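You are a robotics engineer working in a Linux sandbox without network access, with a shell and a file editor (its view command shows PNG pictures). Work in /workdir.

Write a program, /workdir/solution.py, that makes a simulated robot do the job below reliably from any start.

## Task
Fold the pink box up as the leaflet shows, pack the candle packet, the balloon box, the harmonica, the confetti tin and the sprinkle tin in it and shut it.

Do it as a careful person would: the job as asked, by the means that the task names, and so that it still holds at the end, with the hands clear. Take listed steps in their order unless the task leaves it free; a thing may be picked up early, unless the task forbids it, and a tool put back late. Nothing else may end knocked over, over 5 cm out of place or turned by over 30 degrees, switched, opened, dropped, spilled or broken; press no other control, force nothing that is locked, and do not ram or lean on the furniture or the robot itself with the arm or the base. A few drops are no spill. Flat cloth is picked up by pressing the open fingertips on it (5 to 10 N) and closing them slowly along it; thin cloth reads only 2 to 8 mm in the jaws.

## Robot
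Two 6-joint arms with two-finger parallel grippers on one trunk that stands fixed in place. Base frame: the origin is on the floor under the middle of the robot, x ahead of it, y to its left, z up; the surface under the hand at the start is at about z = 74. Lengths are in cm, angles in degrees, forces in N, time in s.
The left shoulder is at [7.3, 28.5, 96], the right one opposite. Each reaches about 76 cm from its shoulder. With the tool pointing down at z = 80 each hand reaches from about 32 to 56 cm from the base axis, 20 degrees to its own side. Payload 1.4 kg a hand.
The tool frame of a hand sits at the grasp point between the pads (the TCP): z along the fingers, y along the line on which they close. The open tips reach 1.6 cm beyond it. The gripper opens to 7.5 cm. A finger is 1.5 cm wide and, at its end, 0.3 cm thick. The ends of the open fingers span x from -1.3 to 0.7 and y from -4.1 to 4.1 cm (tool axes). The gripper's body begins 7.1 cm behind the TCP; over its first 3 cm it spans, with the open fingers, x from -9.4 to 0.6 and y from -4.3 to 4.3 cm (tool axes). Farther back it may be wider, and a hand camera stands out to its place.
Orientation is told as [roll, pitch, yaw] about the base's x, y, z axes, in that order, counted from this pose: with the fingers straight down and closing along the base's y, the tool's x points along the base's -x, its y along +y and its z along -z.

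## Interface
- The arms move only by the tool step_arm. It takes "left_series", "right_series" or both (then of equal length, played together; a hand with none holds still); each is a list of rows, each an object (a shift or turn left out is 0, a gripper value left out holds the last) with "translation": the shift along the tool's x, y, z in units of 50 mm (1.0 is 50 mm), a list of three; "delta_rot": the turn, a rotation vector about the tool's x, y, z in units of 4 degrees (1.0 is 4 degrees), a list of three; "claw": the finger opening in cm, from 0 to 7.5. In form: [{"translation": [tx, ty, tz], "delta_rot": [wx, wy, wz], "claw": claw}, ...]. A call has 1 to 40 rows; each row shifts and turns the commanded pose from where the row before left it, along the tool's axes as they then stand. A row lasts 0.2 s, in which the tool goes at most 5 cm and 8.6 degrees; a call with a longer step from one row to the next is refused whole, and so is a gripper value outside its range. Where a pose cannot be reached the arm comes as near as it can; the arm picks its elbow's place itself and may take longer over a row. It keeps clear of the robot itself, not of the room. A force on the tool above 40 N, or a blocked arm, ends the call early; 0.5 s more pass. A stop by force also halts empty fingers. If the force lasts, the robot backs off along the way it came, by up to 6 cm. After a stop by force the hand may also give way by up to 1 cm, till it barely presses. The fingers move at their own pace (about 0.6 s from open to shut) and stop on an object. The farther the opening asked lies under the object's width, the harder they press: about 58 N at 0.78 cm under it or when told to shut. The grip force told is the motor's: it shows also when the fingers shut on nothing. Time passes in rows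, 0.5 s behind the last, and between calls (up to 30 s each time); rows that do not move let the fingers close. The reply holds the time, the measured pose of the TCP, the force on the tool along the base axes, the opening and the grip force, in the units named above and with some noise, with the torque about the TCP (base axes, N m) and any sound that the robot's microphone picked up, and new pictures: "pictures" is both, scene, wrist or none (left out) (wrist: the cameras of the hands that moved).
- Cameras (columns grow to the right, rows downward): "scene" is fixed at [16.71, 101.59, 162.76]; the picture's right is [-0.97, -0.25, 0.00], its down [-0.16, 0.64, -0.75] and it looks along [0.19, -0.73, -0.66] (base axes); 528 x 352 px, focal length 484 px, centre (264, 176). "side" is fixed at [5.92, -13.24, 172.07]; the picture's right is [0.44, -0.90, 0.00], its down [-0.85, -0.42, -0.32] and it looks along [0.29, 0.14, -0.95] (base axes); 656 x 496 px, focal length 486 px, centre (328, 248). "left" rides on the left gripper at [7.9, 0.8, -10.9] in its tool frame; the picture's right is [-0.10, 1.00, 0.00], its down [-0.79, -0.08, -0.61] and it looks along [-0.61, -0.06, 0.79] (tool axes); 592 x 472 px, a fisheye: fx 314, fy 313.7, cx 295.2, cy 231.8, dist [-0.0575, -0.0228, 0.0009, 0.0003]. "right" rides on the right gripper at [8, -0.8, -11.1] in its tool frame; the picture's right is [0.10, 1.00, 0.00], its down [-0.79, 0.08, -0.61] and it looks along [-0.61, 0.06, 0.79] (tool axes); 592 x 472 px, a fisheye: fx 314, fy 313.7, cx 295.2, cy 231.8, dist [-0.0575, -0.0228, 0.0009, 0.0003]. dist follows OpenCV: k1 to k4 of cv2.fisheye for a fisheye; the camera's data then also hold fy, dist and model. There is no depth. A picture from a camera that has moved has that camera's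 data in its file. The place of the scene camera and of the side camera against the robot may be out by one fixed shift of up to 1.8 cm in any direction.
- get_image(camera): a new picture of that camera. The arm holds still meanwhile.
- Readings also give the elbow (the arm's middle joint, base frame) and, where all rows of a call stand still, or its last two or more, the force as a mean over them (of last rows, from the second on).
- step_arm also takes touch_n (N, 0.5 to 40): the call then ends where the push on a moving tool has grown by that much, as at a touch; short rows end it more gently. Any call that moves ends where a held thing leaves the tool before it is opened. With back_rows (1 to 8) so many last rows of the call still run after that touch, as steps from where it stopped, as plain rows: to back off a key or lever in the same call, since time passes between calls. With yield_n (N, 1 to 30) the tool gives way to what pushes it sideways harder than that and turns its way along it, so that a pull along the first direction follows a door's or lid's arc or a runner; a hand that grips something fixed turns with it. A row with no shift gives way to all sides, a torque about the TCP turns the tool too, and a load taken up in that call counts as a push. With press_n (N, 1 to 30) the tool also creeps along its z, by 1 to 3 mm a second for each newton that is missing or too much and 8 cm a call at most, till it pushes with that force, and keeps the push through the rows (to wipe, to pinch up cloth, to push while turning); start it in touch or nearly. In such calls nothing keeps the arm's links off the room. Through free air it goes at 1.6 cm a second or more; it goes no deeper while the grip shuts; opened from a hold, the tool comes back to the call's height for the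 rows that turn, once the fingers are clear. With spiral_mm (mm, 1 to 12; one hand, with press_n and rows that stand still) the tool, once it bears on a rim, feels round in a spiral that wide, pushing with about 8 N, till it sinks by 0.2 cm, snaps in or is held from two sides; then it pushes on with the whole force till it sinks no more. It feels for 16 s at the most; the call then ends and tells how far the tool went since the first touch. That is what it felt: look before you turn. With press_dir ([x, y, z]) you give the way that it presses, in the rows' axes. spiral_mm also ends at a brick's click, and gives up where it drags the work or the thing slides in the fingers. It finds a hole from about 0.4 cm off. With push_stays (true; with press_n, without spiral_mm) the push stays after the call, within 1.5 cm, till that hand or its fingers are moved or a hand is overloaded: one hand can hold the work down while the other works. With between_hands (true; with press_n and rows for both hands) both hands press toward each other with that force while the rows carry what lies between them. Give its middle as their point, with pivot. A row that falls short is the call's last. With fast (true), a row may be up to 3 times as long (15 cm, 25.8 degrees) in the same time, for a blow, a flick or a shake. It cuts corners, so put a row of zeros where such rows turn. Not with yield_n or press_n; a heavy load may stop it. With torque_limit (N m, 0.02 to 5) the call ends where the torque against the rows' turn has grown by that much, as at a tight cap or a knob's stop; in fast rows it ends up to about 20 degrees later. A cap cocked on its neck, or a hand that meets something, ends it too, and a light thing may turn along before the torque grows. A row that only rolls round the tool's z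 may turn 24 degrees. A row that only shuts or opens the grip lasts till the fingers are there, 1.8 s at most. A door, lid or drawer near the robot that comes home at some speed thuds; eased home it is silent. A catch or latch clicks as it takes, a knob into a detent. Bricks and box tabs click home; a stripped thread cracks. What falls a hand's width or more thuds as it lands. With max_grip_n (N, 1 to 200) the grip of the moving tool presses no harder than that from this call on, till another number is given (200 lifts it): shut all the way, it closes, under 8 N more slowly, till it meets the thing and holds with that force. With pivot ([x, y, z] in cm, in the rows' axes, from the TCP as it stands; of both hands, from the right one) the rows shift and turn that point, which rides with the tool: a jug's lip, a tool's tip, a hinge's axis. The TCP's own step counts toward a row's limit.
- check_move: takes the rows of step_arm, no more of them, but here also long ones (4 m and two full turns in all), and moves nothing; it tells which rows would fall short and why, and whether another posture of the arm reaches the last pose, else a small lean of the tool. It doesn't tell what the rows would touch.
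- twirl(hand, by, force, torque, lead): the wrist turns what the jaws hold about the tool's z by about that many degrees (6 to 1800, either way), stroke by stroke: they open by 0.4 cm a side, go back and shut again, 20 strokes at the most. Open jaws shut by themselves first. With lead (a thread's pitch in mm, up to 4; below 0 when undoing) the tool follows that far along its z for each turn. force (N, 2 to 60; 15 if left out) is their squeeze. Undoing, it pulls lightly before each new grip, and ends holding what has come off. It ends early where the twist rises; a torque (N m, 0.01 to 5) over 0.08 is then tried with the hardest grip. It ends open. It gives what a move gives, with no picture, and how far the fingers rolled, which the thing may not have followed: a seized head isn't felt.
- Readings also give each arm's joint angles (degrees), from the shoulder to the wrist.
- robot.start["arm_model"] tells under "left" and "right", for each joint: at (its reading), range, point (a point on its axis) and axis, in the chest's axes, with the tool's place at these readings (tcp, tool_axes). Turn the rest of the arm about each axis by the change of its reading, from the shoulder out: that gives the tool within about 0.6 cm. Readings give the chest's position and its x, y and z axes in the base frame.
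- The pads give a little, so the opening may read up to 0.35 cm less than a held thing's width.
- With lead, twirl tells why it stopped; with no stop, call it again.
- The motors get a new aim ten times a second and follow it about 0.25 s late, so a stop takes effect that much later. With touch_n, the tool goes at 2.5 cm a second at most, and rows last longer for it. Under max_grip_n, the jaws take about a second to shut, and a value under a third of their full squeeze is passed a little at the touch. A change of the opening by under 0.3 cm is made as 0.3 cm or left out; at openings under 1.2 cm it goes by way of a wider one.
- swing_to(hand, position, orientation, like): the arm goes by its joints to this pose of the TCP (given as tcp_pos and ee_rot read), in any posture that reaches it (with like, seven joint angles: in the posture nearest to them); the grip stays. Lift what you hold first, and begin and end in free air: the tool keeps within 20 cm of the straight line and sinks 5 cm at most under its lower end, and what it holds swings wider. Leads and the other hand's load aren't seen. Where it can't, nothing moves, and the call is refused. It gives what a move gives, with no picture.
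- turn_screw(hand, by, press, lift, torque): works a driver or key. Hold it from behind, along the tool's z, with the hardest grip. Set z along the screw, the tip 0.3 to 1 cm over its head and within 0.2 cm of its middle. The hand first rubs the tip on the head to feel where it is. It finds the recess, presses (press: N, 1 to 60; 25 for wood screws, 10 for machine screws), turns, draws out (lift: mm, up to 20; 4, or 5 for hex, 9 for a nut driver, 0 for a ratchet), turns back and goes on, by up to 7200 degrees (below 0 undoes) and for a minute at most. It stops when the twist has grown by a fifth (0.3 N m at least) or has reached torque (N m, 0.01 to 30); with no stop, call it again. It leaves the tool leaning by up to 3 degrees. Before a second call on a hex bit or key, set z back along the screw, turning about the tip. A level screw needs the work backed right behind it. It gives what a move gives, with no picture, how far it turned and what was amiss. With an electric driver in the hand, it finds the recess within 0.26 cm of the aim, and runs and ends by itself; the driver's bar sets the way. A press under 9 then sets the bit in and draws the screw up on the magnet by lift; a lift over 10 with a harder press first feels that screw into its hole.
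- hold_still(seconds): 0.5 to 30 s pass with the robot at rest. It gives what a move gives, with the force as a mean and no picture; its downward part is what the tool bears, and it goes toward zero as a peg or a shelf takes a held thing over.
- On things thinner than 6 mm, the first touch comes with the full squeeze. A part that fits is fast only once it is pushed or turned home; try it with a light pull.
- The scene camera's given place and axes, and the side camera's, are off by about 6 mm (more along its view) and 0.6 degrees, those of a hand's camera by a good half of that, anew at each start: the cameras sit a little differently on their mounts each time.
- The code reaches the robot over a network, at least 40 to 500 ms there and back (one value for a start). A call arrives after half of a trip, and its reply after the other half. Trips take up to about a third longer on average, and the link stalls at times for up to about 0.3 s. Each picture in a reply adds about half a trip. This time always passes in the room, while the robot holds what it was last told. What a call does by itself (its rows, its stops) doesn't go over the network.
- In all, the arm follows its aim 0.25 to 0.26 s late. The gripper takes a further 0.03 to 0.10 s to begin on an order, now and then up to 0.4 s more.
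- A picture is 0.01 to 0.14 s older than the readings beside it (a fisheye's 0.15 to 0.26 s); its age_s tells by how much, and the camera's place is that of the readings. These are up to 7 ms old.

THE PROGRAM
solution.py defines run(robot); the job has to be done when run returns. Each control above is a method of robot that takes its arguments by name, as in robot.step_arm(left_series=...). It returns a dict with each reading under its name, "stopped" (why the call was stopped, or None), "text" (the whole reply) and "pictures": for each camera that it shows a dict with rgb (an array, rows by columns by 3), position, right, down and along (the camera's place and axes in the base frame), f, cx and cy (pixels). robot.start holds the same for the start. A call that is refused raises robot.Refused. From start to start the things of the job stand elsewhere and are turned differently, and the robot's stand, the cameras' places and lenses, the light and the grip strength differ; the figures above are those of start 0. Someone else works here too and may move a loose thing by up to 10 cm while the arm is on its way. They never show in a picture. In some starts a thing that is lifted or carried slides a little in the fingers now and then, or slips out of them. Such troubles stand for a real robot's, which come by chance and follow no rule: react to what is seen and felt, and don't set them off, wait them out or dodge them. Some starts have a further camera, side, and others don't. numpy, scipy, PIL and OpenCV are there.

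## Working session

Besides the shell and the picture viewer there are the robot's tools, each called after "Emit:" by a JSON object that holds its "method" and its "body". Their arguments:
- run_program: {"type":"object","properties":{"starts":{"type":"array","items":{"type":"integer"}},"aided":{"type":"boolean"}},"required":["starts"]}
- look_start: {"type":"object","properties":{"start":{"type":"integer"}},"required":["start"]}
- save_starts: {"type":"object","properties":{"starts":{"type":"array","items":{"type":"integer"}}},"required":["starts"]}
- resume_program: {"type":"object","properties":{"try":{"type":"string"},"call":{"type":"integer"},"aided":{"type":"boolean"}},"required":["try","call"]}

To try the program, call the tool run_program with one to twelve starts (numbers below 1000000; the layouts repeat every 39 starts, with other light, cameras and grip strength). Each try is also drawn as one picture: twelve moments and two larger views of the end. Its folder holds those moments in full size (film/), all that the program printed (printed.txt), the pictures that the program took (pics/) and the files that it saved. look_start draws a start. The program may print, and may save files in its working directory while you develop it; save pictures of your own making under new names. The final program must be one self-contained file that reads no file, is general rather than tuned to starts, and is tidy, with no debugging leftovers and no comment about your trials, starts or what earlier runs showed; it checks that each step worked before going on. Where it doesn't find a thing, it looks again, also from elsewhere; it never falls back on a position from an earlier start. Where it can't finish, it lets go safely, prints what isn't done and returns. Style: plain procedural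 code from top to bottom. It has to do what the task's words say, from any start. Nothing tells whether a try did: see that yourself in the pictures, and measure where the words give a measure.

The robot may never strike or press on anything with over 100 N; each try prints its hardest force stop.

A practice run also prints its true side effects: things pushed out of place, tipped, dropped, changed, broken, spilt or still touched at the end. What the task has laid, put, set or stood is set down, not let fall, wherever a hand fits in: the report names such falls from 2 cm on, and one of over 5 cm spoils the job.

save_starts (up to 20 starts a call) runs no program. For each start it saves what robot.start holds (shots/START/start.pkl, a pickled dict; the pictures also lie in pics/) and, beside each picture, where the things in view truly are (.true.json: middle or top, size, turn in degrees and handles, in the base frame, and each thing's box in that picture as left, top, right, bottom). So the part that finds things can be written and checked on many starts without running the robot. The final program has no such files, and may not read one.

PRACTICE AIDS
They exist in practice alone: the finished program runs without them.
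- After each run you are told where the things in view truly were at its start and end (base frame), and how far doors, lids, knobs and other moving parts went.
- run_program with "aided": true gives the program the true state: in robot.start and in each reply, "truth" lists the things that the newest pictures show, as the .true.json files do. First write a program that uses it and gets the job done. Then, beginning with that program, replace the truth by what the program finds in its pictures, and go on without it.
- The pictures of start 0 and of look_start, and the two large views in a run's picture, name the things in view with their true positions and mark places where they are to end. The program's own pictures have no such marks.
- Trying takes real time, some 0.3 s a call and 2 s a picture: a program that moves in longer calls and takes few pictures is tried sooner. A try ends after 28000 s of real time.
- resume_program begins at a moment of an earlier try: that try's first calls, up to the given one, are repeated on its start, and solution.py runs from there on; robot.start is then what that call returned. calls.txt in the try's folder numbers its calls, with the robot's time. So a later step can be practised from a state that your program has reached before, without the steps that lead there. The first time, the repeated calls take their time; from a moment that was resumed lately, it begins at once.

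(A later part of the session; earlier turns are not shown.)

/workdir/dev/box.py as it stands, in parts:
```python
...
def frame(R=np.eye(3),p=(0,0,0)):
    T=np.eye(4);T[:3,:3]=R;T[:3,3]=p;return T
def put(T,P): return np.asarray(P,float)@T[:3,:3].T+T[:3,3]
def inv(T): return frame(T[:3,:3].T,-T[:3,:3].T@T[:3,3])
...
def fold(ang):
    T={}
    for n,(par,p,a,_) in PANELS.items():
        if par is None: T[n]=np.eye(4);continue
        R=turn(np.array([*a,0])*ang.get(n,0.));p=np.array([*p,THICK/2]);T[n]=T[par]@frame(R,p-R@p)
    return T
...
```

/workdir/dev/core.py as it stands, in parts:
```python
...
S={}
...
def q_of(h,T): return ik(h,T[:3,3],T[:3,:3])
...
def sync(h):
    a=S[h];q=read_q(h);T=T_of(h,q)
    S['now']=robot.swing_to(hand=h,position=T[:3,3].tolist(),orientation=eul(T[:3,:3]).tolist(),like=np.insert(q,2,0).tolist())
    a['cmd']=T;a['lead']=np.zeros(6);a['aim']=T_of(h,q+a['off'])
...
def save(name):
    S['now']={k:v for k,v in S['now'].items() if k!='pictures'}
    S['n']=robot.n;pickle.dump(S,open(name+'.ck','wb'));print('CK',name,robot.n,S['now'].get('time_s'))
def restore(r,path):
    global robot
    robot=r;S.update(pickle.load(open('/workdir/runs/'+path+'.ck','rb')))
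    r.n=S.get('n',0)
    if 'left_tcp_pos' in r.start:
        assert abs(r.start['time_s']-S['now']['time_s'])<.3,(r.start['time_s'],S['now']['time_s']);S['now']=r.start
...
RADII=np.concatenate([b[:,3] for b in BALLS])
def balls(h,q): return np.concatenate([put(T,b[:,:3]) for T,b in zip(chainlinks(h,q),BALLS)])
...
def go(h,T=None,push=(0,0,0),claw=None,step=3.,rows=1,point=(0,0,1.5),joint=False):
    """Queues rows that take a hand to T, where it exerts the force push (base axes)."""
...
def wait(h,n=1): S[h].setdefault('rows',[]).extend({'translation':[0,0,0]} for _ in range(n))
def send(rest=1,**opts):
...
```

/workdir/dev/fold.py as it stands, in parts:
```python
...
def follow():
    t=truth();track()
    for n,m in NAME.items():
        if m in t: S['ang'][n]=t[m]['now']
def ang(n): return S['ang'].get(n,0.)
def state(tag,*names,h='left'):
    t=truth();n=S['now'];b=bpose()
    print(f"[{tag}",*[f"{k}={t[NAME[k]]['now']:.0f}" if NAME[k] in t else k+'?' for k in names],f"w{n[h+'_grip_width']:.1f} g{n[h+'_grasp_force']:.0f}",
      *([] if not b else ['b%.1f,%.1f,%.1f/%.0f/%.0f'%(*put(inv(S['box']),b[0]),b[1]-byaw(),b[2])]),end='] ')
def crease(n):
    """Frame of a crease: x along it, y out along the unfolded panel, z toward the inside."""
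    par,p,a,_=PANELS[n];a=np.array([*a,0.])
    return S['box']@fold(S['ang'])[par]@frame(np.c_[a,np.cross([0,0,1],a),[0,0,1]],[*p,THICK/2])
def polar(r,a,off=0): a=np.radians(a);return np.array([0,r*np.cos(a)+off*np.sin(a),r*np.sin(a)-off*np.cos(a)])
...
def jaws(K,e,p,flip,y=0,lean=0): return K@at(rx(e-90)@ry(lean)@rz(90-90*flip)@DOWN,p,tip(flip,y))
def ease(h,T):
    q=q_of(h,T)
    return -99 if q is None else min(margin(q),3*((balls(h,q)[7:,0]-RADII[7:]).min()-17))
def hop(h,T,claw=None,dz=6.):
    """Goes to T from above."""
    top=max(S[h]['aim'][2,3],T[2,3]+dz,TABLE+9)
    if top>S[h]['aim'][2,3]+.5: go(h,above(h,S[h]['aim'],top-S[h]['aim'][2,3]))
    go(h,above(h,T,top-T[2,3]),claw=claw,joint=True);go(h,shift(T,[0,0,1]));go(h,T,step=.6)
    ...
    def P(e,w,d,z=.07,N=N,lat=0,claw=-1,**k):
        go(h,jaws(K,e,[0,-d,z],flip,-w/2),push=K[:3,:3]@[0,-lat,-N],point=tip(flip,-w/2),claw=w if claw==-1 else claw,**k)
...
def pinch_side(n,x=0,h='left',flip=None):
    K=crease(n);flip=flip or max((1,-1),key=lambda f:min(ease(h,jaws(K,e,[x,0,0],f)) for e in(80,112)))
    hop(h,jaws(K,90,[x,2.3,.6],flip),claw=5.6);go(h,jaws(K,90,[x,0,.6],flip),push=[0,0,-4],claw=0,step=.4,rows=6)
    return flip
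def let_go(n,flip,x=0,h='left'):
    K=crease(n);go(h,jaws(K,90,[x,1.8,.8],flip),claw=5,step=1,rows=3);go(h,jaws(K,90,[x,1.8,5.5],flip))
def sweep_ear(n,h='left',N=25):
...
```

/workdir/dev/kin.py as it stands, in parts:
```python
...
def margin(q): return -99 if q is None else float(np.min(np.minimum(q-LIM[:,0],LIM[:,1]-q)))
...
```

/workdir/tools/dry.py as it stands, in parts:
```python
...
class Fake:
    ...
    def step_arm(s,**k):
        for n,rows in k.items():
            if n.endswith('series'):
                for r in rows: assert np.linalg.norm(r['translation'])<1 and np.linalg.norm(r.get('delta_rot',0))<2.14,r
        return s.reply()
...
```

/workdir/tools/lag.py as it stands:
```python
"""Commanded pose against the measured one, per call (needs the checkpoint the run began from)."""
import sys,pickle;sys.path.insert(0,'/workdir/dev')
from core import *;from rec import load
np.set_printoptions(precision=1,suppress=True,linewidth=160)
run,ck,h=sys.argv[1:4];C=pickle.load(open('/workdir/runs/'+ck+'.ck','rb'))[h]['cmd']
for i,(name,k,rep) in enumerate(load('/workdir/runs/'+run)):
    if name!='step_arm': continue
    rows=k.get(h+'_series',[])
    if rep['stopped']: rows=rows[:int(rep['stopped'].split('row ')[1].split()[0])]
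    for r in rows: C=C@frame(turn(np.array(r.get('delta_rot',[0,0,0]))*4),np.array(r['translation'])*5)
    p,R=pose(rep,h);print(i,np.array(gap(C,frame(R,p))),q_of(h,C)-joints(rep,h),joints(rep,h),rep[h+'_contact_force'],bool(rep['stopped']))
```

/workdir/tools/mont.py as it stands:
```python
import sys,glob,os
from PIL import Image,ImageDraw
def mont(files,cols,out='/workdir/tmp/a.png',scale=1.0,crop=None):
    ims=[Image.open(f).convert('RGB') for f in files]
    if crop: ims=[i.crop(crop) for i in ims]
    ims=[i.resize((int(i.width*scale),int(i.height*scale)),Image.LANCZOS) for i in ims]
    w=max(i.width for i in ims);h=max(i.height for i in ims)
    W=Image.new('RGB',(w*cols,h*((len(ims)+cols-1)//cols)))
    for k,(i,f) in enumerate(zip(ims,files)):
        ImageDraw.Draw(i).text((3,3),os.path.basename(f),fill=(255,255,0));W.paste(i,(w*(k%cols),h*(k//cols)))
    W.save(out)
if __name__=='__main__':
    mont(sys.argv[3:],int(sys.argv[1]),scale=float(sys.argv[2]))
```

Emit:
{"method": "resume_program", "body": {"try": "027_start35", "call": 87, "aided": true}}

```text
start 35: the program ran to its end; ended at 276 s after 29 calls; force stops 1, the hardest at 40 N; side effects: none; picture: runs/030_start35/film.png
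truly, at the start (base frame, cm): pink box middle [40.7, 4.7, 74.1], turned 14.0 degrees; candle packet middle [32.0, -19.2, 74.8], turned -130.0 degrees; pink box inside top [40.6, 4.9, 74.3], turned 14.0 degrees; balloon box middle [42.7, -21.8, 74.9], turned 4.0 degrees; harmonica middle [38.5, -31.6, 74.8], turned -1.0 degrees; confetti tin middle [59.4, -16.5, 74.8], turned 159.0 degrees; sprinkle tin middle [50.8, -19.1, 74.9], turned -72.0 degrees; pink box left side middle [29.4, 1.9, 74.1], turned to 0.0 degrees (shut 90.0, open 0.0); pink box left back ear middle [27.4, 10.2, 74.1], turned to 0.0 degrees (shut 90.0, open 0.0); pink box left front ear middle [31.6, -6.6, 74.1], turned to 0.0 degrees (shut 90.0, open 0.0); pink box back wall middle [38.6, 13.1, 74.1], turned to -0.0 degrees (shut 90.0, open 0.0); pink box front wall middle [42.8, -3.7, 74.1], turned to -0.0 degrees (shut 90.0, open 0.0); pink box left lid wing middle [26.2, 18.6, 74.1], turned to 0.0 degrees (shut 90.0, open 0.0); pink box wall top middle [43.3, -5.9, 74.1], turned to -0.0 degrees (shut 90.0, open 0.0); pink box inner wall middle [43.9, -8.1, 74.1], turned to 0.0 degrees (shut 90.0, open 0.0); pink box lid middle [36.6, 20.9, 74.1], turned to -0.0 degrees (shut 90.0, open 0.0)
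truly, at the end (base frame, cm): pink box middle [29.2, 28.3, 74.1], turned -13.0 degrees; candle packet middle [32.0, -19.2, 74.8], turned -130.0 degrees; pink box inside top [29.3, 28.5, 74.3], turned -13.0 degrees; balloon box middle [42.7, -21.8, 74.9], turned 4.0 degrees; harmonica middle [38.5, -31.6, 74.8], turned -1.0 degrees; confetti tin middle [59.4, -16.5, 74.8], turned 159.0 degrees; sprinkle tin middle [50.8, -19.1, 74.9], turned -72.0 degrees; pink box left front ear middle [16.8, 22.1, 75.8], turned to 0.0 degrees (shut 90.0, open 0.0); pink box left side middle [18.7, 30.7, 75.8], turned to 55.5 degrees (shut 90.0, open 0.0); pink box front wall middle [27.3, 19.9, 74.2], turned to 0.0 degrees (shut 90.0, open 0.0); pink box wall top middle [26.8, 17.7, 74.2], turned to -0.0 degrees (shut 90.0, open 0.0); pink box inner wall middle [26.3, 15.5, 74.2], turned to -0.0 degrees (shut 90.0, open 0.0); pink box left back ear middle [20.6, 39.0, 75.7], turned to 0.0 degrees (shut 90.0, open 0.0); pink box right front ear middle [37.8, 17.4, 75.7], turned to 0.1 degrees (shut 90.0, open 0.0); pink box back wall middle [31.1, 36.7, 74.2], turned to 0.0 degrees (shut 90.0, open 0.0); pink box right side middle [39.8, 25.9, 75.7], turned to 54.3 degrees (shut 90.0, open 0.0)
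truly, parts that move: pink box left side turns from 90 (shut) to 0 (open) degrees: 0 at the start, 0 to 109.9 on the way, 55.5 at the end; pink box left back ear turns from 90 (shut) to 0 (open) degrees: 0 at the start, 0 to 0.1 on the way, 0 at the end; pink box left front ear turns from 90 (shut) to 0 (open) degrees: 0 at the start, 0 to 0 on the way, 0 at the end; pink box back wall turns from 90 (shut) to 0 (open) degrees: -0 at the start, -0 to -0 on the way, 0 at the end; pink box front wall turns from 90 (shut) to 0 (open) degrees: -0 at the start, -0 to 0.4 on the way, 0 at the end; pink box left lid wing turns from 90 (shut) to 0 (open) degrees: 0 at the start, 0 to 0.1 on the way, 0.1 at the end; pink box wall top turns from 90 (shut) to 0 (open) degrees: -0 at the start, -0 to -0 on the way, -0 at the end; pink box inner wall turns from 90 (shut) to 0 (open) degrees: 0 at the start, 0 to 0 on the way, -0 at the end
[fold sideL=110 w0.3 g24 b0.9,-0.2,0.1/1/0] [rest sideL=56 w5.0 g0 b1.2,-0.1,0.2/1/0] 
[sq sideR=1 w4.5 g10 b0.2,0.4,0.1/1/0] [top sideR=23 w4.4 g12 b0.2,0.4,0.1/1/0] [open sideR=6 w5.6 g0 b-0.2,0.5,0.1/1/0] 
[top sideR=38 w6.2 g5 b0.1,0.4,0.1/1/0] [open sideR=14 w7.5 g0 b0.0,0.5,0.2/1/0] 
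[top sideR=53 w5.6 g0 b0.0,0.4,0.1/-0/0] [open sideR=23 w7.5 g0 b-0.3,0.6,0.2/-0/0] 
STOP stopped in row 19 (left hand): the force on the tool passed its limit at 40 []
[top sideR=25 w5.2 g0 b-0.2,0.5,0.2/1/0] [open sideR=25 w7.5 g0 b-1.3,0.8,0.2/-0/0] 
STOP stopped in row 20 (left hand): the arm was blocked (hand on something outsi []
[top sideR=30 w5.1 g0 b-1.0,0.6,0.2/-0/0] [open sideR=30 w7.5 g0 b-1.6,0.8,0.2/-1/0] 
STOP stopped in row 20 (left hand): the arm was blocked (hand on something outsi []
[top sideR=34 w5.0 g0 b-1.1,0.6,0.2/-0/0] [slid sideR=15 w3.6 g32 b-2.7,0.8,0.2/-2/0] [open sideR=26 w7.5 g0 b-2.9,0.9,0.2/-2/0] 
[fold sideR=109 w0.3 g13 b-0.8,0.5,0.1/-0/0] [rest sideR=54 w5.0 g0 b-2.1,0.3,0.1/-0/0] 
CK sides 109 262.9
STOP stopped in row 24 (left hand): the arm was blocked (arm near the robot's bo []
[in fearL=0 sideL=56 w7.5 g0 b0.2,0.4,0.1/1/0] STOP None ["row 4 (row 4: the arm would meet the robot's body; short by 0.5 cm and 1.0 degrees)"]
[48 fearL=0 sideL=56 w7.2 g0 b0.2,0.4,0.1/1/0] STOP None ["row 1 (row 1: the arm would meet the robot's body; short by 0.7 cm and 1.0 degrees)"]
[65 fearL=0 sideL=56 w5.9 g0 b0.2,0.4,0.1/1/0] STOP None ["row 1 (row 1: the arm would meet the robot's body; short by 0.6 cm and 1.0 degrees)"]
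[85 fearL=0 sideL=56 w4.9 g0 b0.2,0.4,0.1/1/0] STOP None ["row 1 (row 1: the arm would meet the robot's body; short by 1.0 cm and 3.0 degrees)"]
[100 fearL=0 sideL=56 w3.4 g0 b0.2,0.4,0.1/1/0] STOP None ["row 1 (row 1: the arm would meet the robot's body; short by 1.0 cm and 3.0 degrees)"]
[100 fearL=0 sideL=56 w1.9 g0 b0.2,0.4,0.1/1/0] STOP None ["row 1 (row 1: the arm would meet the robot's body; short by 1.2 cm and 5.0 degrees)"]
[out fearL=0 sideL=56 w1.5 g0 b0.2,0.4,0.1/1/0] -1
CK ear 116 276.1
```

```bash
cd /workdir; python tools/lag.py 030_start35 027_start35/up left | sed -n 5,14p; sed -n 88,104p runs/030_start35/calls.txt | cut -c1-150; python tools/mont.py 4 0.7 runs/030_start35/film/0[2-9]*.png
```

```text
5 [8.5 6.7] [-0.4  8.3  3.9 -8.5 -5.6 -1. ] [ 12.3  56.4  74.   53.7  88.9 -78.6] [-5.8, 0.0, 30.1] False
6 [7.3 7.1] [-0.2  7.   3.3 -6.  -5.7 -0.8] [ 12.3  55.8  75.3  52.6  88.9 -78.6] [2.0, -0.2, 25.4] False
7 [11.  18.1] [ 0.2  6.7  4.9  5.4 -5.6  2.1] [ 13.7  40.2 105.8  19.5  91.6 -77.5] [1.6, 0.2, 23.2] False
8 [1.2 1.6] [-0.4 -1.5  0.3 -0.3  0.2 -0.2] [ 13.4  39.1 102.7  22.   92.8 -78.2] [0.4, -0.4, -1.3] False
9 [13.3 23.6] [ 0.3  6.5  6.3  9.8 -5.8  3.2] [ 14.   36.9 111.3  17.3  91.6 -77.3] [5.8, -0.1, 23.8] False
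10 [0.5 0.8] [-0.4 -0.4 -0.2  0.  -0.5 -0.2] [ 12.7  48.7  85.7  46.8  91.1 -78.6] [-1.6, -0.1, -0.2] False
11 [14.6 26.7] [ 0.3  6.4  6.3 13.1 -6.   3.6] [ 14.3  34.3 117.8   9.4  92.4 -77.2] [6.5, 0.4, 23.6] False
12 [0.4 0.5] [-0.2  0.5 -0.9  0.1 -0.5 -0.2] [ 12.4  47.3  87.2  46.3  91.1 -78.6] [-1.4, -0.5, 0.2] False
13 [16.6 25.2] [ 0.7  3.8 13.9  6.4 -6.7  3.7] [ 14.   35.5 113.1  14.8  92.9 -78.2] [1.3, 0.2, 0.0] True
14 [15.  22.4] [-0.2  4.8 16.   0.7 -6.1  0.8] [ 12.5  47.   89.6  46.7  90.2 -79.5] [-3.2, -0.4, 0.1] False
88 190.3 s step_arm
89 195.6 s step_arm
90 197.8 s step_arm
91 202.1 s step_arm
92 204.4 s step_arm
93 206.2 s step_arm
94 208.3 s step_arm
95 209.9 s step_arm
96 215.3 s step_arm
97 217.6 s step_arm
98 222.2 s step_arm
99 224.7 s step_arm
100 229.0 s step_arm
101 231.5 s step_arm
102 236.8 s step_arm
103 239.2 s step_arm
104 244.4 s step_arm
```

View /workdir/tmp/a.png

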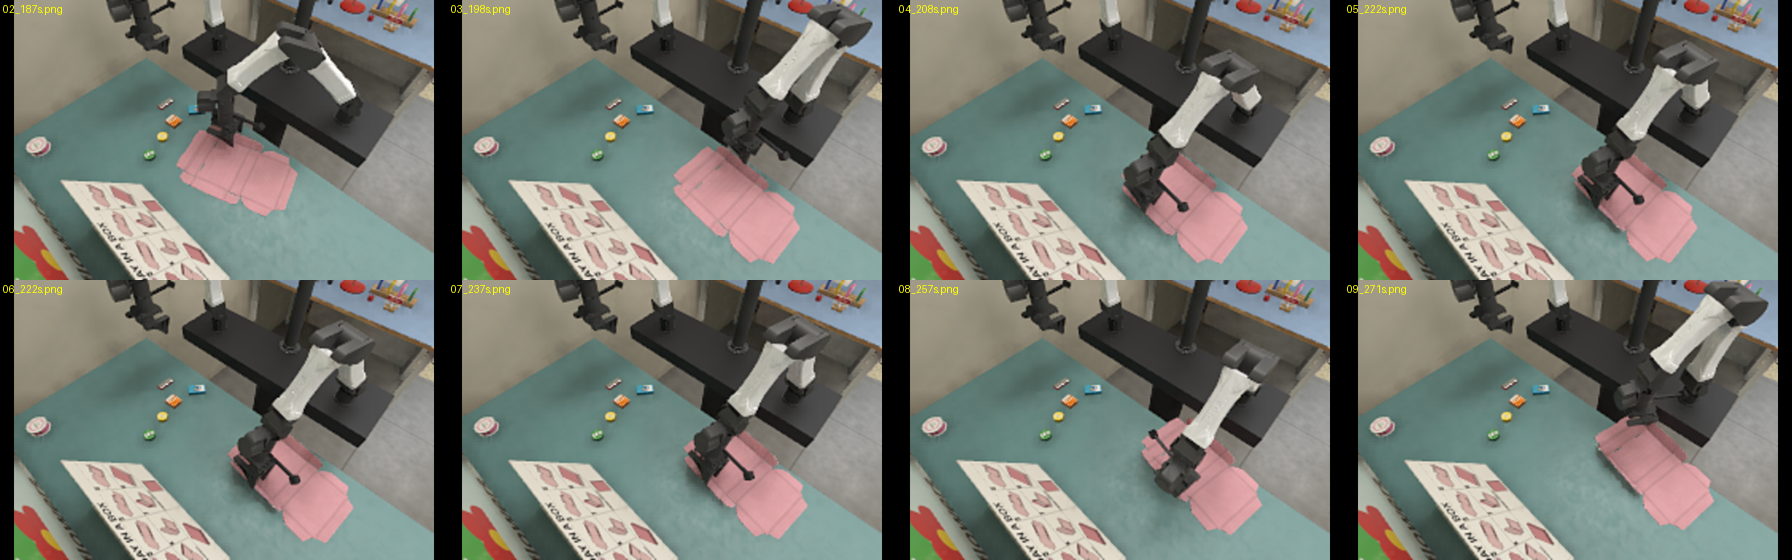

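```bash
cd /workdir; cat >> dev/fold.py <<'E'
def carry(n,x,y,yaw,at_x=0,h='left'):
    f=pinch_side(n,at_x,h);send();S['box']=S['gauge']@frame(rz(yaw),[x,y,74]);K=crease(n)
    go(h,jaws(K,90,[at_x,0,.6],f),push=[0,0,-1],step=1.5);go(h,jaws(K,110,polar(.6,110)+[at_x,0,0],f),push=[0,0,-6],step=1);send();state('fold',n)
    let_go(n,f,at_x,h);send(pictures='wrist');state('rest',n);follow();print()
E
cat > solution.py <<'E'
import sys; sys.path.insert(0,'/workdir/dev')
from fold import *; from rec import Rec
import core
np.set_printoptions(precision=2,suppress=True,linewidth=160,legacy='1.25')
def run(robot):
    robot=Rec(robot);restore(robot,'030_start35/sides');follow()
    h='left';sync(h);S['ang'].update(sideL=56,sideR=54)
    carry('sideR',41,26,-7)
    save('sides')
    for n in('fearL','fearR','bearR','bearL'): sweep_ear(n,N=20)
    save('ear')
E
python tools/dry.py | grep -E '!!|Error|line'
```

```text
(no output)
```

Emit:
{"method": "resume_program", "body": {"try": "030_start35", "call": 109, "aided": true}}

```text
start 35: the program ran to its end; ended at 334 s after 32 calls; force stops 1, the hardest at 40 N; side effects: none; picture: runs/031_start35/film.png
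truly, at the start (base frame, cm): pink box middle [40.7, 4.7, 74.1], turned 14.0 degrees; candle packet middle [32.0, -19.2, 74.8], turned -130.0 degrees; pink box inside top [40.6, 4.9, 74.3], turned 14.0 degrees; balloon box middle [42.7, -21.8, 74.9], turned 4.0 degrees; harmonica middle [38.5, -31.6, 74.8], turned -1.0 degrees; confetti tin middle [59.4, -16.5, 74.8], turned 159.0 degrees; sprinkle tin middle [50.8, -19.1, 74.9], turned -72.0 degrees; pink box left side middle [29.4, 1.9, 74.1], turned to 0.0 degrees (shut 90.0, open 0.0); pink box left back ear middle [27.4, 10.2, 74.1], turned to 0.0 degrees (shut 90.0, open 0.0); pink box left front ear middle [31.6, -6.6, 74.1], turned to 0.0 degrees (shut 90.0, open 0.0); pink box back wall middle [38.6, 13.1, 74.1], turned to -0.0 degrees (shut 90.0, open 0.0); pink box front wall middle [42.8, -3.7, 74.1], turned to -0.0 degrees (shut 90.0, open 0.0); pink box left lid wing middle [26.2, 18.6, 74.1], turned to 0.0 degrees (shut 90.0, open 0.0); pink box wall top middle [43.3, -5.9, 74.1], turned to -0.0 degrees (shut 90.0, open 0.0); pink box inner wall middle [43.9, -8.1, 74.1], turned to 0.0 degrees (shut 90.0, open 0.0); pink box lid middle [36.6, 20.9, 74.1], turned to -0.0 degrees (shut 90.0, open 0.0)
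truly, at the end (base frame, cm): pink box middle [38.4, 28.9, 74.2], turned 6.0 degrees; candle packet middle [32.0, -19.2, 74.8], turned -130.0 degrees; pink box inside top [38.4, 29.1, 74.3], turned 6.0 degrees; balloon box middle [42.7, -21.8, 74.9], turned 4.0 degrees; harmonica middle [38.5, -31.6, 74.8], turned -1.0 degrees; confetti tin middle [59.4, -16.5, 74.8], turned 159.0 degrees; sprinkle tin middle [50.8, -19.1, 74.9], turned -72.0 degrees; pink box left back ear middle [28.6, 35.1, 76.9], turned to 66.5 degrees (shut 90.0, open 0.0); pink box left side middle [27.7, 27.7, 75.8], turned to 55.6 degrees (shut 90.0, open 0.0); pink box back wall middle [37.4, 37.5, 74.2], turned to 0.0 degrees (shut 90.0, open 0.0); pink box left lid wing middle [25.9, 44.6, 74.2], turned to 0.1 degrees (shut 90.0, open 0.0); pink box lid middle [36.5, 45.5, 74.2], turned to -0.0 degrees (shut 90.0, open 0.0); pink box left front ear middle [30.0, 19.8, 76.7], turned to 42.9 degrees (shut 90.0, open 0.0); pink box right back ear middle [46.7, 37.4, 76.8], turned to 57.4 degrees (shut 90.0, open 0.0); pink box front wall middle [39.4, 20.3, 74.2], turned to 0.6 degrees (shut 90.0, open 0.0); pink box right side middle [49.1, 30.1, 75.8], turned to 56.4 degrees (shut 90.0, open 0.0)
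truly, parts that move: pink box left side turns from 90 (shut) to 0 (open) degrees: 0 at the start, 0 to 109.9 on the way, 55.6 at the end; pink box left back ear turns from 90 (shut) to 0 (open) degrees: 0 at the start, 0 to 129.2 on the way, 66.5 at the end; pink box left front ear turns from 90 (shut) to 0 (open) degrees: 0 at the start, 0 to 88.1 on the way, 42.9 at the end; pink box back wall turns from 90 (shut) to 0 (open) degrees: -0 at the start, -0.1 to 0.1 on the way, 0 at the end; pink box front wall turns from 90 (shut) to 0 (open) degrees: -0 at the start, -0 to 1.2 on the way, 0.6 at the end; pink box left lid wing turns from 90 (shut) to 0 (open) degrees: 0 at the start, 0 to 0.1 on the way, 0.1 at the end; pink box wall top turns from 90 (shut) to 0 (open) degrees: -0 at the start, -0 to -0 on the way, -0 at the end; pink box inner wall turns from 90 (shut) to 0 (open) degrees: 0 at the start, 0 to 0 on the way, 0 at the end
[fold sideR=107 w0.3 g27 b-0.9,0.7,0.1/1/0] [rest sideR=56 w5.1 g0 b-1.2,0.7,0.2/1/0] 
CK sides 113 272.6
[in fearL=0 sideL=55 w7.4 g0 b0.2,0.5,0.1/1/0] [48 fearL=4 sideL=56 w6.2 g7 b0.4,1.0,0.2/3/0] [65 fearL=10 sideL=64 w5.0 g0 b-1.1,3.1,0.2/16/0] [85 fearL=44 sideL=71 w3.5 g0 b-1.1,3.0,0.2/16/0] [100 fearL=72 sideL=68 w2.0 g0 b-1.1,3.0,0.2/16/0] [100 fearL=88 sideL=66 w0.8 g0 b-1.1,3.0,0.2/16/0] [out fearL=43 sideL=56 w6.0 g0 b-1.2,3.3,0.2/16/0] -1
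[in fearR=0 sideR=56 w7.5 g0 b0.3,0.4,0.1/1/0] [48 fearR=11 sideR=62 w6.0 g0 b0.3,0.4,0.1/1/0] [65 fearR=34 sideR=70 w5.0 g0 b0.3,0.4,0.1/1/0] [85 fearR=64 sideR=68 w3.5 g0 b0.3,0.4,0.1/1/0] [100 fearR=86 sideR=66 w2.0 g0 b0.4,0.4,0.1/1/0] [100 fearR=101 sideR=63 w0.8 g0 b0.4,0.4,0.1/1/0] [out fearR=51 sideR=56 w6.0 g0 b0.3,0.4,0.2/1/0] -1
[in bearR=0 sideR=56 w7.5 g0 b0.3,0.4,0.1/1/0] [48 bearR=11 sideR=64 w6.0 g0 b0.4,0.5,0.1/1/0] [65 bearR=34 sideR=73 w5.0 g0 b0.4,0.5,0.1/1/0] [85 bearR=69 sideR=68 w3.4 g0 b0.4,0.5,0.1/1/0] [100 bearR=90 sideR=65 w2.0 g0 b0.4,0.5,0.1/1/0] STOP stopped in row 3 (left hand): the held thing left the tool; the commanded p []
[100 bearR=93 sideR=59 w0.8 g0 b0.1,-0.1,0.2/-0/0] [out bearR=58 sideR=56 w6.0 g0 b0.1,-0.2,0.2/-0/0] 1
[in bearL=0 sideL=56 w7.5 g0 b0.3,0.4,0.1/1/0] [48 bearL=23 sideL=69 w6.0 g0 b0.2,0.5,0.1/1/0] [65 bearL=53 sideL=69 w4.9 g0 b0.2,0.5,0.1/1/0] [85 bearL=82 sideL=68 w3.5 g0 b0.2,0.5,0.1/-0/0] [100 bearL=110 sideL=58 w2.0 g0 b0.2,0.5,0.1/-0/0] [100 bearL=129 sideL=57 w0.9 g6 b0.2,0.5,0.1/-0/0] [out bearL=66 sideL=56 w6.0 g0 b0.2,0.5,0.2/-0/0] 1
CK ear 141 333.8
```

```bash
cd /workdir
cat >> dev/fold.py <<'E'
def about(K,a,T): return K@frame(rx(a))@inv(K)@T
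def brake(n,side,betas,h='left'):
    K=crease(side);C=crease(n);x=np.clip(put(inv(K),C[:3,3])[0],-2.5,2.5);lean=-np.sign(x)*35
    def poses(f): T=jaws(K,90,[x,0,.9],f,lean=lean);return [T,*[about(C,-b,T) for b in betas]]
    f=max((1,-1),key=lambda f:min(ease(h,T) for T in poses(f)));P=poses(f);print(f,[round(ease(h,T)) for T in P])
    hop(h,jaws(K,90,[x,2.3,.9],f,lean=lean),claw=5.6);go(h,P[0],claw=0,step=.4,rows=6);send(rest=3,pictures='wrist');state('pinch',side,n)
    for b,T in zip(betas,P[1:]):
        go(h,T,push=[0,0,-3],step=1.2);send();state(b,side,n,'top','inner')
    send_pics()
    for T in P[-2::-1]: go(h,T,step=1.5)
    go(h,jaws(K,90,[x,1.8,1],f,lean=lean),claw=5,step=1,rows=3);go(h,jaws(K,90,[x,1.8,7],f,lean=lean));send(pictures='wrist');state('rest',side,n,'top','inner');follow();print()
def send_pics(h='left'): wait(h);send(pictures='both')
E
cat > solution.py <<'E'
import sys; sys.path.insert(0,'/workdir/dev')
from fold import *; from rec import Rec
import core
np.set_printoptions(precision=2,suppress=True,linewidth=160,legacy='1.25')
def run(robot):
    robot=Rec(robot);restore(robot,'031_start35/ear');follow()
    h='left';sync(h)
    sweep_ear('fearL',N=20)
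    save('ear')
    brake('front','sideL',(20,40,55,70))
    save('brake')
E
python tools/dry.py | grep -E '!!|Error|line|^-?1 '
```

```text
-1 [18, 19, 21, 22, 23]
```

Emit:
{"method": "resume_program", "body": {"try": "031_start35", "call": 141, "aided": true}}

```text
start 35: the program ran to its end; ended at 369 s after 15 calls; force stops 0; side effects: none; picture: runs/032_start35/film.png
truly, at the start (base frame, cm): pink box middle [40.7, 4.7, 74.1], turned 14.0 degrees; candle packet middle [32.0, -19.2, 74.8], turned -130.0 degrees; pink box inside top [40.6, 4.9, 74.3], turned 14.0 degrees; balloon box middle [42.7, -21.8, 74.9], turned 4.0 degrees; harmonica middle [38.5, -31.6, 74.8], turned -1.0 degrees; confetti tin middle [59.4, -16.5, 74.8], turned 159.0 degrees; sprinkle tin middle [50.8, -19.1, 74.9], turned -72.0 degrees; pink box left side middle [29.4, 1.9, 74.1], turned to 0.0 degrees (shut 90.0, open 0.0); pink box left back ear middle [27.4, 10.2, 74.1], turned to 0.0 degrees (shut 90.0, open 0.0); pink box left front ear middle [31.6, -6.6, 74.1], turned to 0.0 degrees (shut 90.0, open 0.0); pink box back wall middle [38.6, 13.1, 74.1], turned to -0.0 degrees (shut 90.0, open 0.0); pink box front wall middle [42.8, -3.7, 74.1], turned to -0.0 degrees (shut 90.0, open 0.0); pink box left lid wing middle [26.2, 18.6, 74.1], turned to 0.0 degrees (shut 90.0, open 0.0); pink box wall top middle [43.3, -5.9, 74.1], turned to -0.0 degrees (shut 90.0, open 0.0); pink box inner wall middle [43.9, -8.1, 74.1], turned to 0.0 degrees (shut 90.0, open 0.0); pink box lid middle [36.6, 20.9, 74.1], turned to -0.0 degrees (shut 90.0, open 0.0)
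truly, at the end (base frame, cm): pink box middle [39.3, 28.9, 74.2], turned 7.0 degrees; candle packet middle [32.0, -19.2, 74.8], turned -130.0 degrees; pink box inside top [39.3, 29.1, 74.3], turned 7.0 degrees; balloon box middle [42.7, -21.8, 74.9], turned 4.0 degrees; harmonica middle [38.5, -31.6, 74.8], turned -1.0 degrees; confetti tin middle [59.4, -16.5, 74.8], turned 159.0 degrees; sprinkle tin middle [50.8, -19.1, 74.9], turned -72.0 degrees; pink box left side middle [28.6, 27.6, 75.8], turned to 56.4 degrees (shut 90.0, open 0.0); pink box left front ear middle [31.3, 20.3, 76.9], turned to 60.2 degrees (shut 90.0, open 0.0); pink box left back ear middle [29.4, 35.0, 76.9], turned to 66.4 degrees (shut 90.0, open 0.0); pink box front wall middle [40.3, 20.3, 74.2], turned to 0.9 degrees (shut 90.0, open 0.0); pink box wall top middle [40.6, 18.1, 74.2], turned to 1.3 degrees (shut 90.0, open 0.0); pink box back wall middle [38.2, 37.5, 74.2], turned to -0.0 degrees (shut 90.0, open 0.0); pink box inner wall middle [40.9, 15.8, 74.4], turned to 1.4 degrees (shut 90.0, open 0.0); pink box left lid wing middle [26.6, 44.5, 74.2], turned to 0.1 degrees (shut 90.0, open 0.0); pink box right front ear middle [49.3, 22.2, 76.8], turned to 50.6 degrees (shut 90.0, open 0.0)
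truly, parts that move: pink box left side turns from 90 (shut) to 0 (open) degrees: 0 at the start, 0 to 88.5 on the way, 56.4 at the end; pink box left back ear turns from 90 (shut) to 0 (open) degrees: 0 at the start, 0 to 129.2 on the way, 66.4 at the end; pink box left front ear turns from 90 (shut) to 0 (open) degrees: 0 at the start, 0 to 117.8 on the way, 60.2 at the end; pink box back wall turns from 90 (shut) to 0 (open) degrees: -0 at the start, -0.7 to 0.1 on the way, -0 at the end; pink box front wall turns from 90 (shut) to 0 (open) degrees: -0 at the start, -0 to 12.7 on the way, 0.9 at the end; pink box left lid wing turns from 90 (shut) to 0 (open) degrees: 0 at the start, 0 to 0.1 on the way, 0.1 at the end; pink box wall top turns from 90 (shut) to 0 (open) degrees: -0 at the start, -0 to 5.6 on the way, 1.3 at the end; pink box inner wall turns from 90 (shut) to 0 (open) degrees: 0 at the start, 0 to 3.5 on the way, 1.4 at the end
[in fearL=43 sideL=56 w7.5 g0 b0.3,0.4,0.1/1/0] [48 fearL=43 sideL=56 w6.0 g0 b0.2,0.3,0.1/1/0] [65 fearL=52 sideL=56 w4.9 g0 b0.2,0.3,0.1/2/0] [85 fearL=74 sideL=56 w3.5 g0 b0.2,0.3,0.1/2/0] [100 fearL=96 sideL=56 w2.0 g0 b0.2,0.2,0.1/2/0] [100 fearL=118 sideL=56 w1.0 g14 b0.2,0.2,0.1/2/0] [out fearL=60 sideL=56 w6.0 g0 b0.2,0.2,0.2/2/0] -1
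CK ear 149 349.1
-1 [18, 19, 21, 22, 23]
[pinch sideL=88 front=0 w0.3 g17 b0.9,0.3,0.2/1/0] [20 sideL=88 front=10 top=2 inner=0 w0.3 g17 b0.9,0.1,1.7/2/12] [40 sideL=87 front=10 top=4 inner=3 w0.3 g17 b0.7,-0.9,2.7/3/18] [55 sideL=87 front=11 top=5 inner=3 w0.3 g18 b0.7,-2.1,3.0/4/20] [70 sideL=86 front=13 top=6 inner=4 w0.3 g18 b0.8,-3.2,3.3/4/22] [rest sideL=56 front=1 top=1 inner=1 w5.0 g0 b1.3,0.5,0.2/1/0] 
CK brake 156 368.8
```

```bash
cd /workdir; cat > solution.py <<'E'
import sys; sys.path.insert(0,'/workdir/dev')
from fold import *; from rec import Rec
import core
np.set_printoptions(precision=2,suppress=True,linewidth=160,legacy='1.25')
def run(robot):
    robot=Rec(robot);restore(robot,'032_start35/ear');follow()
    h='left';sync(h)
    f=pinch_side('sideL');send(rest=3);state('ramp')
    def grip(w,n=3,**k): S['now']=robot.step_arm(left_series=[{'claw':w}]+[{}]*n,**k);state(f'{w}{k}')
    grip(0);grip(1.5);grip(0);grip(0,10);grip(1.5);grip(0);print()
    grip(0,max_grip_n=50);grip(0,10);grip(1.5);grip(0);grip(0,10);print();grip(1.5,max_grip_n=200);grip(0)
    grip(1.5);S['now']=robot.step_arm(left_series=[{'claw':.9},{'claw':0},{},{}]);state('two')
    S[h]['claw']=0;let_go('sideL',f);send()
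E

```

```text
(no output)
```

Emit:
{"method": "resume_program", "body": {"try": "032_start35", "call": 149, "aided": false}}

```text
start 35: the program ran to its end; ended at 402 s after 18 calls; force stops 0; side effects: none; picture: runs/033_start35/film.png
truly, at the start (base frame, cm): pink box middle [40.7, 4.7, 74.1], turned 14.0 degrees; candle packet middle [32.0, -19.2, 74.8], turned -130.0 degrees; pink box inside top [40.6, 4.9, 74.3], turned 14.0 degrees; balloon box middle [42.7, -21.8, 74.9], turned 4.0 degrees; harmonica middle [38.5, -31.6, 74.8], turned -1.0 degrees; confetti tin middle [59.4, -16.5, 74.8], turned 159.0 degrees; sprinkle tin middle [50.8, -19.1, 74.9], turned -72.0 degrees; pink box left side middle [29.4, 1.9, 74.1], turned to 0.0 degrees (shut 90.0, open 0.0); pink box left back ear middle [27.4, 10.2, 74.1], turned to 0.0 degrees (shut 90.0, open 0.0); pink box left front ear middle [31.6, -6.6, 74.1], turned to 0.0 degrees (shut 90.0, open 0.0); pink box back wall middle [38.6, 13.1, 74.1], turned to -0.0 degrees (shut 90.0, open 0.0); pink box front wall middle [42.8, -3.7, 74.1], turned to -0.0 degrees (shut 90.0, open 0.0); pink box left lid wing middle [26.2, 18.6, 74.1], turned to 0.0 degrees (shut 90.0, open 0.0); pink box wall top middle [43.3, -5.9, 74.1], turned to -0.0 degrees (shut 90.0, open 0.0); pink box inner wall middle [43.9, -8.1, 74.1], turned to 0.0 degrees (shut 90.0, open 0.0); pink box lid middle [36.6, 20.9, 74.1], turned to -0.0 degrees (shut 90.0, open 0.0)
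truly, at the end (base frame, cm): pink box middle [39.2, 28.7, 74.2], turned 7.0 degrees; candle packet middle [32.0, -19.2, 74.8], turned -130.0 degrees; pink box inside top [39.2, 28.8, 74.3], turned 7.0 degrees; balloon box middle [42.7, -21.8, 74.9], turned 4.0 degrees; harmonica middle [38.5, -31.6, 74.8], turned -1.0 degrees; confetti tin middle [59.4, -16.5, 74.8], turned 159.0 degrees; sprinkle tin middle [50.8, -19.1, 74.9], turned -72.0 degrees; pink box left side middle [28.6, 27.3, 75.8], turned to 56.4 degrees (shut 90.0, open 0.0); pink box left back ear middle [29.4, 34.7, 76.9], turned to 66.3 degrees (shut 90.0, open 0.0); pink box left front ear middle [31.3, 20.0, 76.9], turned to 59.9 degrees (shut 90.0, open 0.0); pink box back wall middle [38.1, 37.2, 74.2], turned to -0.0 degrees (shut 90.0, open 0.0); pink box front wall middle [40.3, 20.1, 74.2], turned to -0.0 degrees (shut 90.0, open 0.0); pink box wall top middle [40.6, 17.8, 74.2], turned to -0.0 degrees (shut 90.0, open 0.0); pink box left lid wing middle [26.5, 44.1, 74.2], turned to 0.1 degrees (shut 90.0, open 0.0); pink box inner wall middle [40.9, 15.6, 74.2], turned to 0.0 degrees (shut 90.0, open 0.0); pink box lid middle [37.1, 45.2, 74.1], turned to 0.0 degrees (shut 90.0, open 0.0)
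truly, parts that move: pink box left side turns from 90 (shut) to 0 (open) degrees: 0 at the start, 0 to 90.3 on the way, 56.4 at the end; pink box left back ear turns from 90 (shut) to 0 (open) degrees: 0 at the start, 0 to 66.5 on the way, 66.3 at the end; pink box left front ear turns from 90 (shut) to 0 (open) degrees: 0 at the start, 0 to 117.8 on the way, 59.9 at the end; pink box back wall turns from 90 (shut) to 0 (open) degrees: -0 at the start, -0 to -0 on the way, -0 at the end; pink box front wall turns from 90 (shut) to 0 (open) degrees: -0 at the start, -0 to 0.6 on the way, -0 at the end; pink box left lid wing turns from 90 (shut) to 0 (open) degrees: 0 at the start, 0 to 0.1 on the way, 0.1 at the end; pink box wall top turns from 90 (shut) to 0 (open) degrees: -0 at the start, -0 to -0 on the way, -0 at the end; pink box inner wall turns from 90 (shut) to 0 (open) degrees: 0 at the start, 0 to 0 on the way, 0 at the end
[ramp w0.2 g53] [0{} w0.2 g53] [1.5{} w1.5 g1] [0{} w0.2 g52] [0{} w0.2 g53] [1.5{} w1.5 g2] [0{} w0.2 g53] 
[0{'max_grip_n': 50} w0.2 g53] [0{} w0.2 g53] [1.5{} w1.5 g1] [0{} w0.2 g53] [0{} w0.2 g53] 
[1.5{'max_grip_n': 200} w1.5 g0] [0{} w0.2 g53] [1.5{} w1.5 g1] [two w0.2 g28]
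```

```bash
cd /workdir
python - <<'E'
s=open('dev/fold.py').read()
s=s.replace("claw=5.6);go(h,P[0],claw=0,step=.4,rows=6);send(rest=3,pictures='wrist')","claw=5.6);go(h,jaws(K,90,[x,.4,.9],f,lean=lean),claw=1.6,step=.4);go(h,P[0],claw=0);send(rest=3,pictures='wrist')")
s=s.replace("claw=5.6);go(h,jaws(K,90,[x,0,.6],flip),push=[0,0,-4],claw=0,step=.4,rows=6)","claw=5.6);go(h,jaws(K,90,[x,.4,.6],flip),claw=1.6,step=.4);go(h,jaws(K,90,[x,0,.6],flip),claw=0);wait(h,2)")
open('dev/fold.py','w').write(s)
E
cat > solution.py <<'E'
import sys; sys.path.insert(0,'/workdir/dev')
from fold import *; from rec import Rec
import core
np.set_printoptions(precision=2,suppress=True,linewidth=160,legacy='1.25')
def run(robot):
    robot=Rec(robot);restore(robot,'032_start35/ear');follow()
    h='left';sync(h)
    brake('front','sideL',(20,40,55,70))
    save('brake')
E
python tools/dry.py | grep -E '!!|Error|line|^-?1 '
```

```text
-1 [18, 19, 21, 22, 23]
```

Emit:
{"method": "resume_program", "body": {"try": "032_start35", "call": 149, "aided": true}}

```text
start 35: the program ran to its end; ended at 370 s after 8 calls; force stops 0; side effects: none; picture: runs/034_start35/film.png
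truly, at the start (base frame, cm): pink box middle [40.7, 4.7, 74.1], turned 14.0 degrees; candle packet middle [32.0, -19.2, 74.8], turned -130.0 degrees; pink box inside top [40.6, 4.9, 74.3], turned 14.0 degrees; balloon box middle [42.7, -21.8, 74.9], turned 4.0 degrees; harmonica middle [38.5, -31.6, 74.8], turned -1.0 degrees; confetti tin middle [59.4, -16.5, 74.8], turned 159.0 degrees; sprinkle tin middle [50.8, -19.1, 74.9], turned -72.0 degrees; pink box left side middle [29.4, 1.9, 74.1], turned to 0.0 degrees (shut 90.0, open 0.0); pink box left back ear middle [27.4, 10.2, 74.1], turned to 0.0 degrees (shut 90.0, open 0.0); pink box left front ear middle [31.6, -6.6, 74.1], turned to 0.0 degrees (shut 90.0, open 0.0); pink box back wall middle [38.6, 13.1, 74.1], turned to -0.0 degrees (shut 90.0, open 0.0); pink box front wall middle [42.8, -3.7, 74.1], turned to -0.0 degrees (shut 90.0, open 0.0); pink box left lid wing middle [26.2, 18.6, 74.1], turned to 0.0 degrees (shut 90.0, open 0.0); pink box wall top middle [43.3, -5.9, 74.1], turned to -0.0 degrees (shut 90.0, open 0.0); pink box inner wall middle [43.9, -8.1, 74.1], turned to 0.0 degrees (shut 90.0, open 0.0); pink box lid middle [36.6, 20.9, 74.1], turned to -0.0 degrees (shut 90.0, open 0.0)
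truly, at the end (base frame, cm): pink box middle [39.3, 29.0, 74.2], turned 8.0 degrees; candle packet middle [32.0, -19.2, 74.8], turned -130.0 degrees; pink box inside top [39.3, 29.2, 74.3], turned 8.0 degrees; balloon box middle [42.7, -21.8, 74.9], turned 4.0 degrees; harmonica middle [38.5, -31.6, 74.8], turned -1.0 degrees; confetti tin middle [59.4, -16.5, 74.8], turned 159.0 degrees; sprinkle tin middle [50.8, -19.1, 74.9], turned -72.0 degrees; pink box left side middle [28.7, 27.5, 75.8], turned to 56.4 degrees (shut 90.0, open 0.0); pink box left front ear middle [31.4, 20.3, 76.9], turned to 60.3 degrees (shut 90.0, open 0.0); pink box left back ear middle [29.4, 34.9, 76.9], turned to 66.4 degrees (shut 90.0, open 0.0); pink box front wall middle [40.5, 20.7, 75.0], turned to 24.4 degrees (shut 90.0, open 0.0); pink box wall top middle [40.7, 18.6, 75.9], turned to 1.2 degrees (shut 90.0, open 0.0); pink box inner wall middle [41.0, 16.6, 76.9], turned to 1.3 degrees (shut 90.0, open 0.0); pink box back wall middle [38.1, 37.6, 74.2], turned to -0.3 degrees (shut 90.0, open 0.0); pink box left lid wing middle [26.4, 44.4, 74.2], turned to 0.1 degrees (shut 90.0, open 0.0); pink box right front ear middle [49.8, 22.6, 76.8], turned to 50.7 degrees (shut 90.0, open 0.0)
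truly, parts that move: pink box left side turns from 90 (shut) to 0 (open) degrees: 0 at the start, 0 to 88.8 on the way, 56.4 at the end; pink box left back ear turns from 90 (shut) to 0 (open) degrees: 0 at the start, 0 to 66.4 on the way, 66.4 at the end; pink box left front ear turns from 90 (shut) to 0 (open) degrees: 0 at the start, 0 to 82.6 on the way, 60.3 at the end; pink box back wall turns from 90 (shut) to 0 (open) degrees: -0 at the start, -0.4 to -0 on the way, -0.3 at the end; pink box front wall turns from 90 (shut) to 0 (open) degrees: -0 at the start, -0 to 65.8 on the way, 24.4 at the end; pink box left lid wing turns from 90 (shut) to 0 (open) degrees: 0 at the start, 0 to 0.1 on the way, 0.1 at the end; pink box wall top turns from 90 (shut) to 0 (open) degrees: -0 at the start, -0 to 11.4 on the way, 1.2 at the end; pink box inner wall turns from 90 (shut) to 0 (open) degrees: 0 at the start, 0 to 4.1 on the way, 1.3 at the end
-1 [18, 19, 21, 22, 23]
[pinch sideL=89 front=0 w0.2 g51 b0.7,0.3,0.2/1/0] [20 sideL=87 front=10 top=5 inner=2 w0.2 g51 b1.1,-0.5,2.8/2/18] [40 sideL=82 front=21 top=11 inner=4 w0.3 g53 b2.0,-2.3,5.2/3/37] [55 sideL=82 front=50 top=1 inner=1 w0.2 g51 b2.0,-2.9,5.3/7/50] [70 sideL=78 front=66 top=1 inner=1 w0.2 g51 b1.5,-3.5,6.2/11/66] [rest sideL=56 front=24 top=1 inner=1 w5.0 g0 b1.3,0.6,0.2/2/0] 
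CK brake 157 369.6
```

```bash
cd /workdir; cat >> dev/fold.py <<'E'
ROLL=('front','top','inner','sideL','sideR','fearL','fearR')
def raise_front(h='left',x=0):
    K=crease('front');th=ang('front')+.5*ang('top')+.4*ang('inner');e=max(th+3,31);r=max(1.2,.95/np.sin(np.radians(th)))
    f=max((1,-1),key=lambda f:min(ease(h,jaws(K,a,[x,0,2],f)) for a in(30,160)))
    hop(h,jaws(K,e,polar(9.6,th,.9)+[x,0,0],f,1.5),claw=3);go(h,jaws(K,e,polar(r,th,.4)+[x,0,0],f,1.5),step=1);send(pictures='wrist');state('in',*ROLL)
    go(h,jaws(K,e,polar(r,th,.25)+[x,0,0],f,.8),claw=1.6,step=.4);go(h,jaws(K,e,polar(r,e)+[x,0,0],f),claw=0);wait(h,2);send();state('shut',*ROLL);print()
    for a in(60,90,105,120):
        for b in np.linspace(e,a,4)[1:]: go(h,jaws(K,b,polar(r,b)+[x,0,0],f),push=[0,0,-6],step=1.2)
        e=a;send();state(a,*ROLL);print()
    for b in(105,90,75,60): go(h,jaws(K,b,polar(r,b)+[x,0,0],f),step=1.2)
    go(h,claw=2);wait(h,2);go(h,jaws(K,60,polar(6,60)+[x,0,0],f),step=1);send(pictures='wrist');state('rest',*ROLL);follow();print(f)
    return f
def strip(a,b,s): return polar(3.92,a)+polar(.67,(a+b)/2)+polar(s,b)
E
cat > solution.py <<'E'
import sys; sys.path.insert(0,'/workdir/dev')
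from fold import *; from rec import Rec
import core
np.set_printoptions(precision=2,suppress=True,linewidth=160,legacy='1.25')
def run(robot):
    robot=Rec(robot);restore(robot,'034_start35/brake');follow()
    h='left';sync(h)
    f=raise_front();S['f']=f
    save('front')
    K=crease('front');a=ang('front')
    go(h,jaws(K,a,strip(a,a,1.4),f),step=1);go(h,claw=0);wait(h,2);send();state('pinch',*ROLL);print()
    for a,b in((75,75),(88,100),(88,120),(88,140),(88,160)):
        go(h,jaws(K,b,strip(a,b,1.4),f),push=[0,0,-6],step=1);send();state(b,*ROLL);print()
    send_pics();save('roll1')
E
python tools/dry.py | grep -E '!!|Error|line|^-?1 '
```

```text
Traceback (most recent call last):
  File "/workdir/tools/dry.py", line 28, in <module>
    runpy.run_path('/workdir/solution.py')['run'](Fake())
    ~~~~~~~~~~~~~~~~~~~~~~~~~~~~~~~~~~~~~~~~~~~~~^^^^^^^^
  File "/workdir/solution.py", line 8, in run
    f=raise_front();S['f']=f
  File "/workdir/dev/fold.py", line 88, in raise_front
    hop(h,jaws(K,e,polar(9.6,th,.9)+[x,0,0],f,1.5),claw=3);go(h,jaws(K,e,polar(r,th,.4)+[x,0,0],f,1.5),step=1);send(pictures='wrist');state('in',*ROLL)
    ~~~^^^^^^^^^^^^^^^^^^^^^^^^^^^^^^^^^^^^^^^^^^^^^^^^^^^
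  File "/workdir/dev/fold.py", line 28, in hop
    go(h,above(h,T,top-T[2,3]),claw=claw,joint=True);go(h,shift(T,[0,0,1]));go(h,T,step=.6)
                                                     ~~^^^^^^^^^^^^^^^^^^^^
  File "/workdir/dev/core.py", line 172, in go
    if margin(qb)<0: raise RuntimeError(f'{h} cannot reach {np.round(T[:3,3],1)} {qb}')
                     ^^^^^^^^^^^^^^^^^^^^^^^^^^^^^^^^^^^^^^^^^^^^^^^^^^^^^^^^^^^^^^^^^^
RuntimeError: left cannot reach [41.  12.4 80.6] None
```

```bash
cd /workdir; cat > tools/reach_front.py <<'E'
import sys;sys.path.insert(0,'/workdir/dev')
from fold import *
S['ang']={}
h='left'
def room(T):
    q=q_of(h,T)
    if q is None: return -99
    b=balls(h,q);return min(margin(q),6*((b[7:,0]-RADII[7:]).min()-17),10*((b[:-2,2]-RADII[:-2]).min()-74.3))
for x0,y0 in((32,28),(36,28),(40,28),(44,28),(48,28)):
    print(x0,end=': ')
    for yaw in(-40,-25,-10,5,20,35):
        S['box']=frame(rz(yaw),[x0,y0,74]);K=crease('front');best=(-99,)
        for f in(1,-1):
            for lean in(-30,-15,0,15,30):
                v=min(room(jaws(K,e,p,f,lean=lean)) for e,p in((33,polar(9.6,25)),(33,polar(2.2,33)),(90,polar(2,90)),(120,polar(2.2,120)),(160,strip(88,160,1.4))))
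                best=max(best,(round(v),f,lean))
        print(yaw,best,end=' ')
    print()
E
python tools/reach_front.py
```

```text
32: -40 (-37, -1, -30) -25 (-20, -1, -15) -10 (-1, -1, 0) 5 (-3, -1, 15) 20 (-9, -1, 30) 35 (-48, 1, 15) 
36: -40 (-29, -1, -15) -25 (-12, -1, 0) -10 (7, -1, 15) 5 (12, -1, 30) 20 (-16, -1, 30) 35 (-48, 1, 30) 
40: -40 (-22, -1, 15) -25 (0, -1, 15) -10 (14, -1, 30) 5 (11, -1, 30) 20 (-24, 1, 30) 35 (-99, 1, 30) 
44: -40 (-6, -1, 30) -25 (14, -1, 30) -10 (14, -1, 30) 5 (9, -1, 30) 20 (-22, 1, 30) 35 (-99, 1, 30) 
48: -40 (-19, -1, 30) -25 (14, -1, 30) -10 (14, -1, 30) 5 (0, -1, 30) 20 (-99, 1, 30) 35 (-99, 1, 30) 
```

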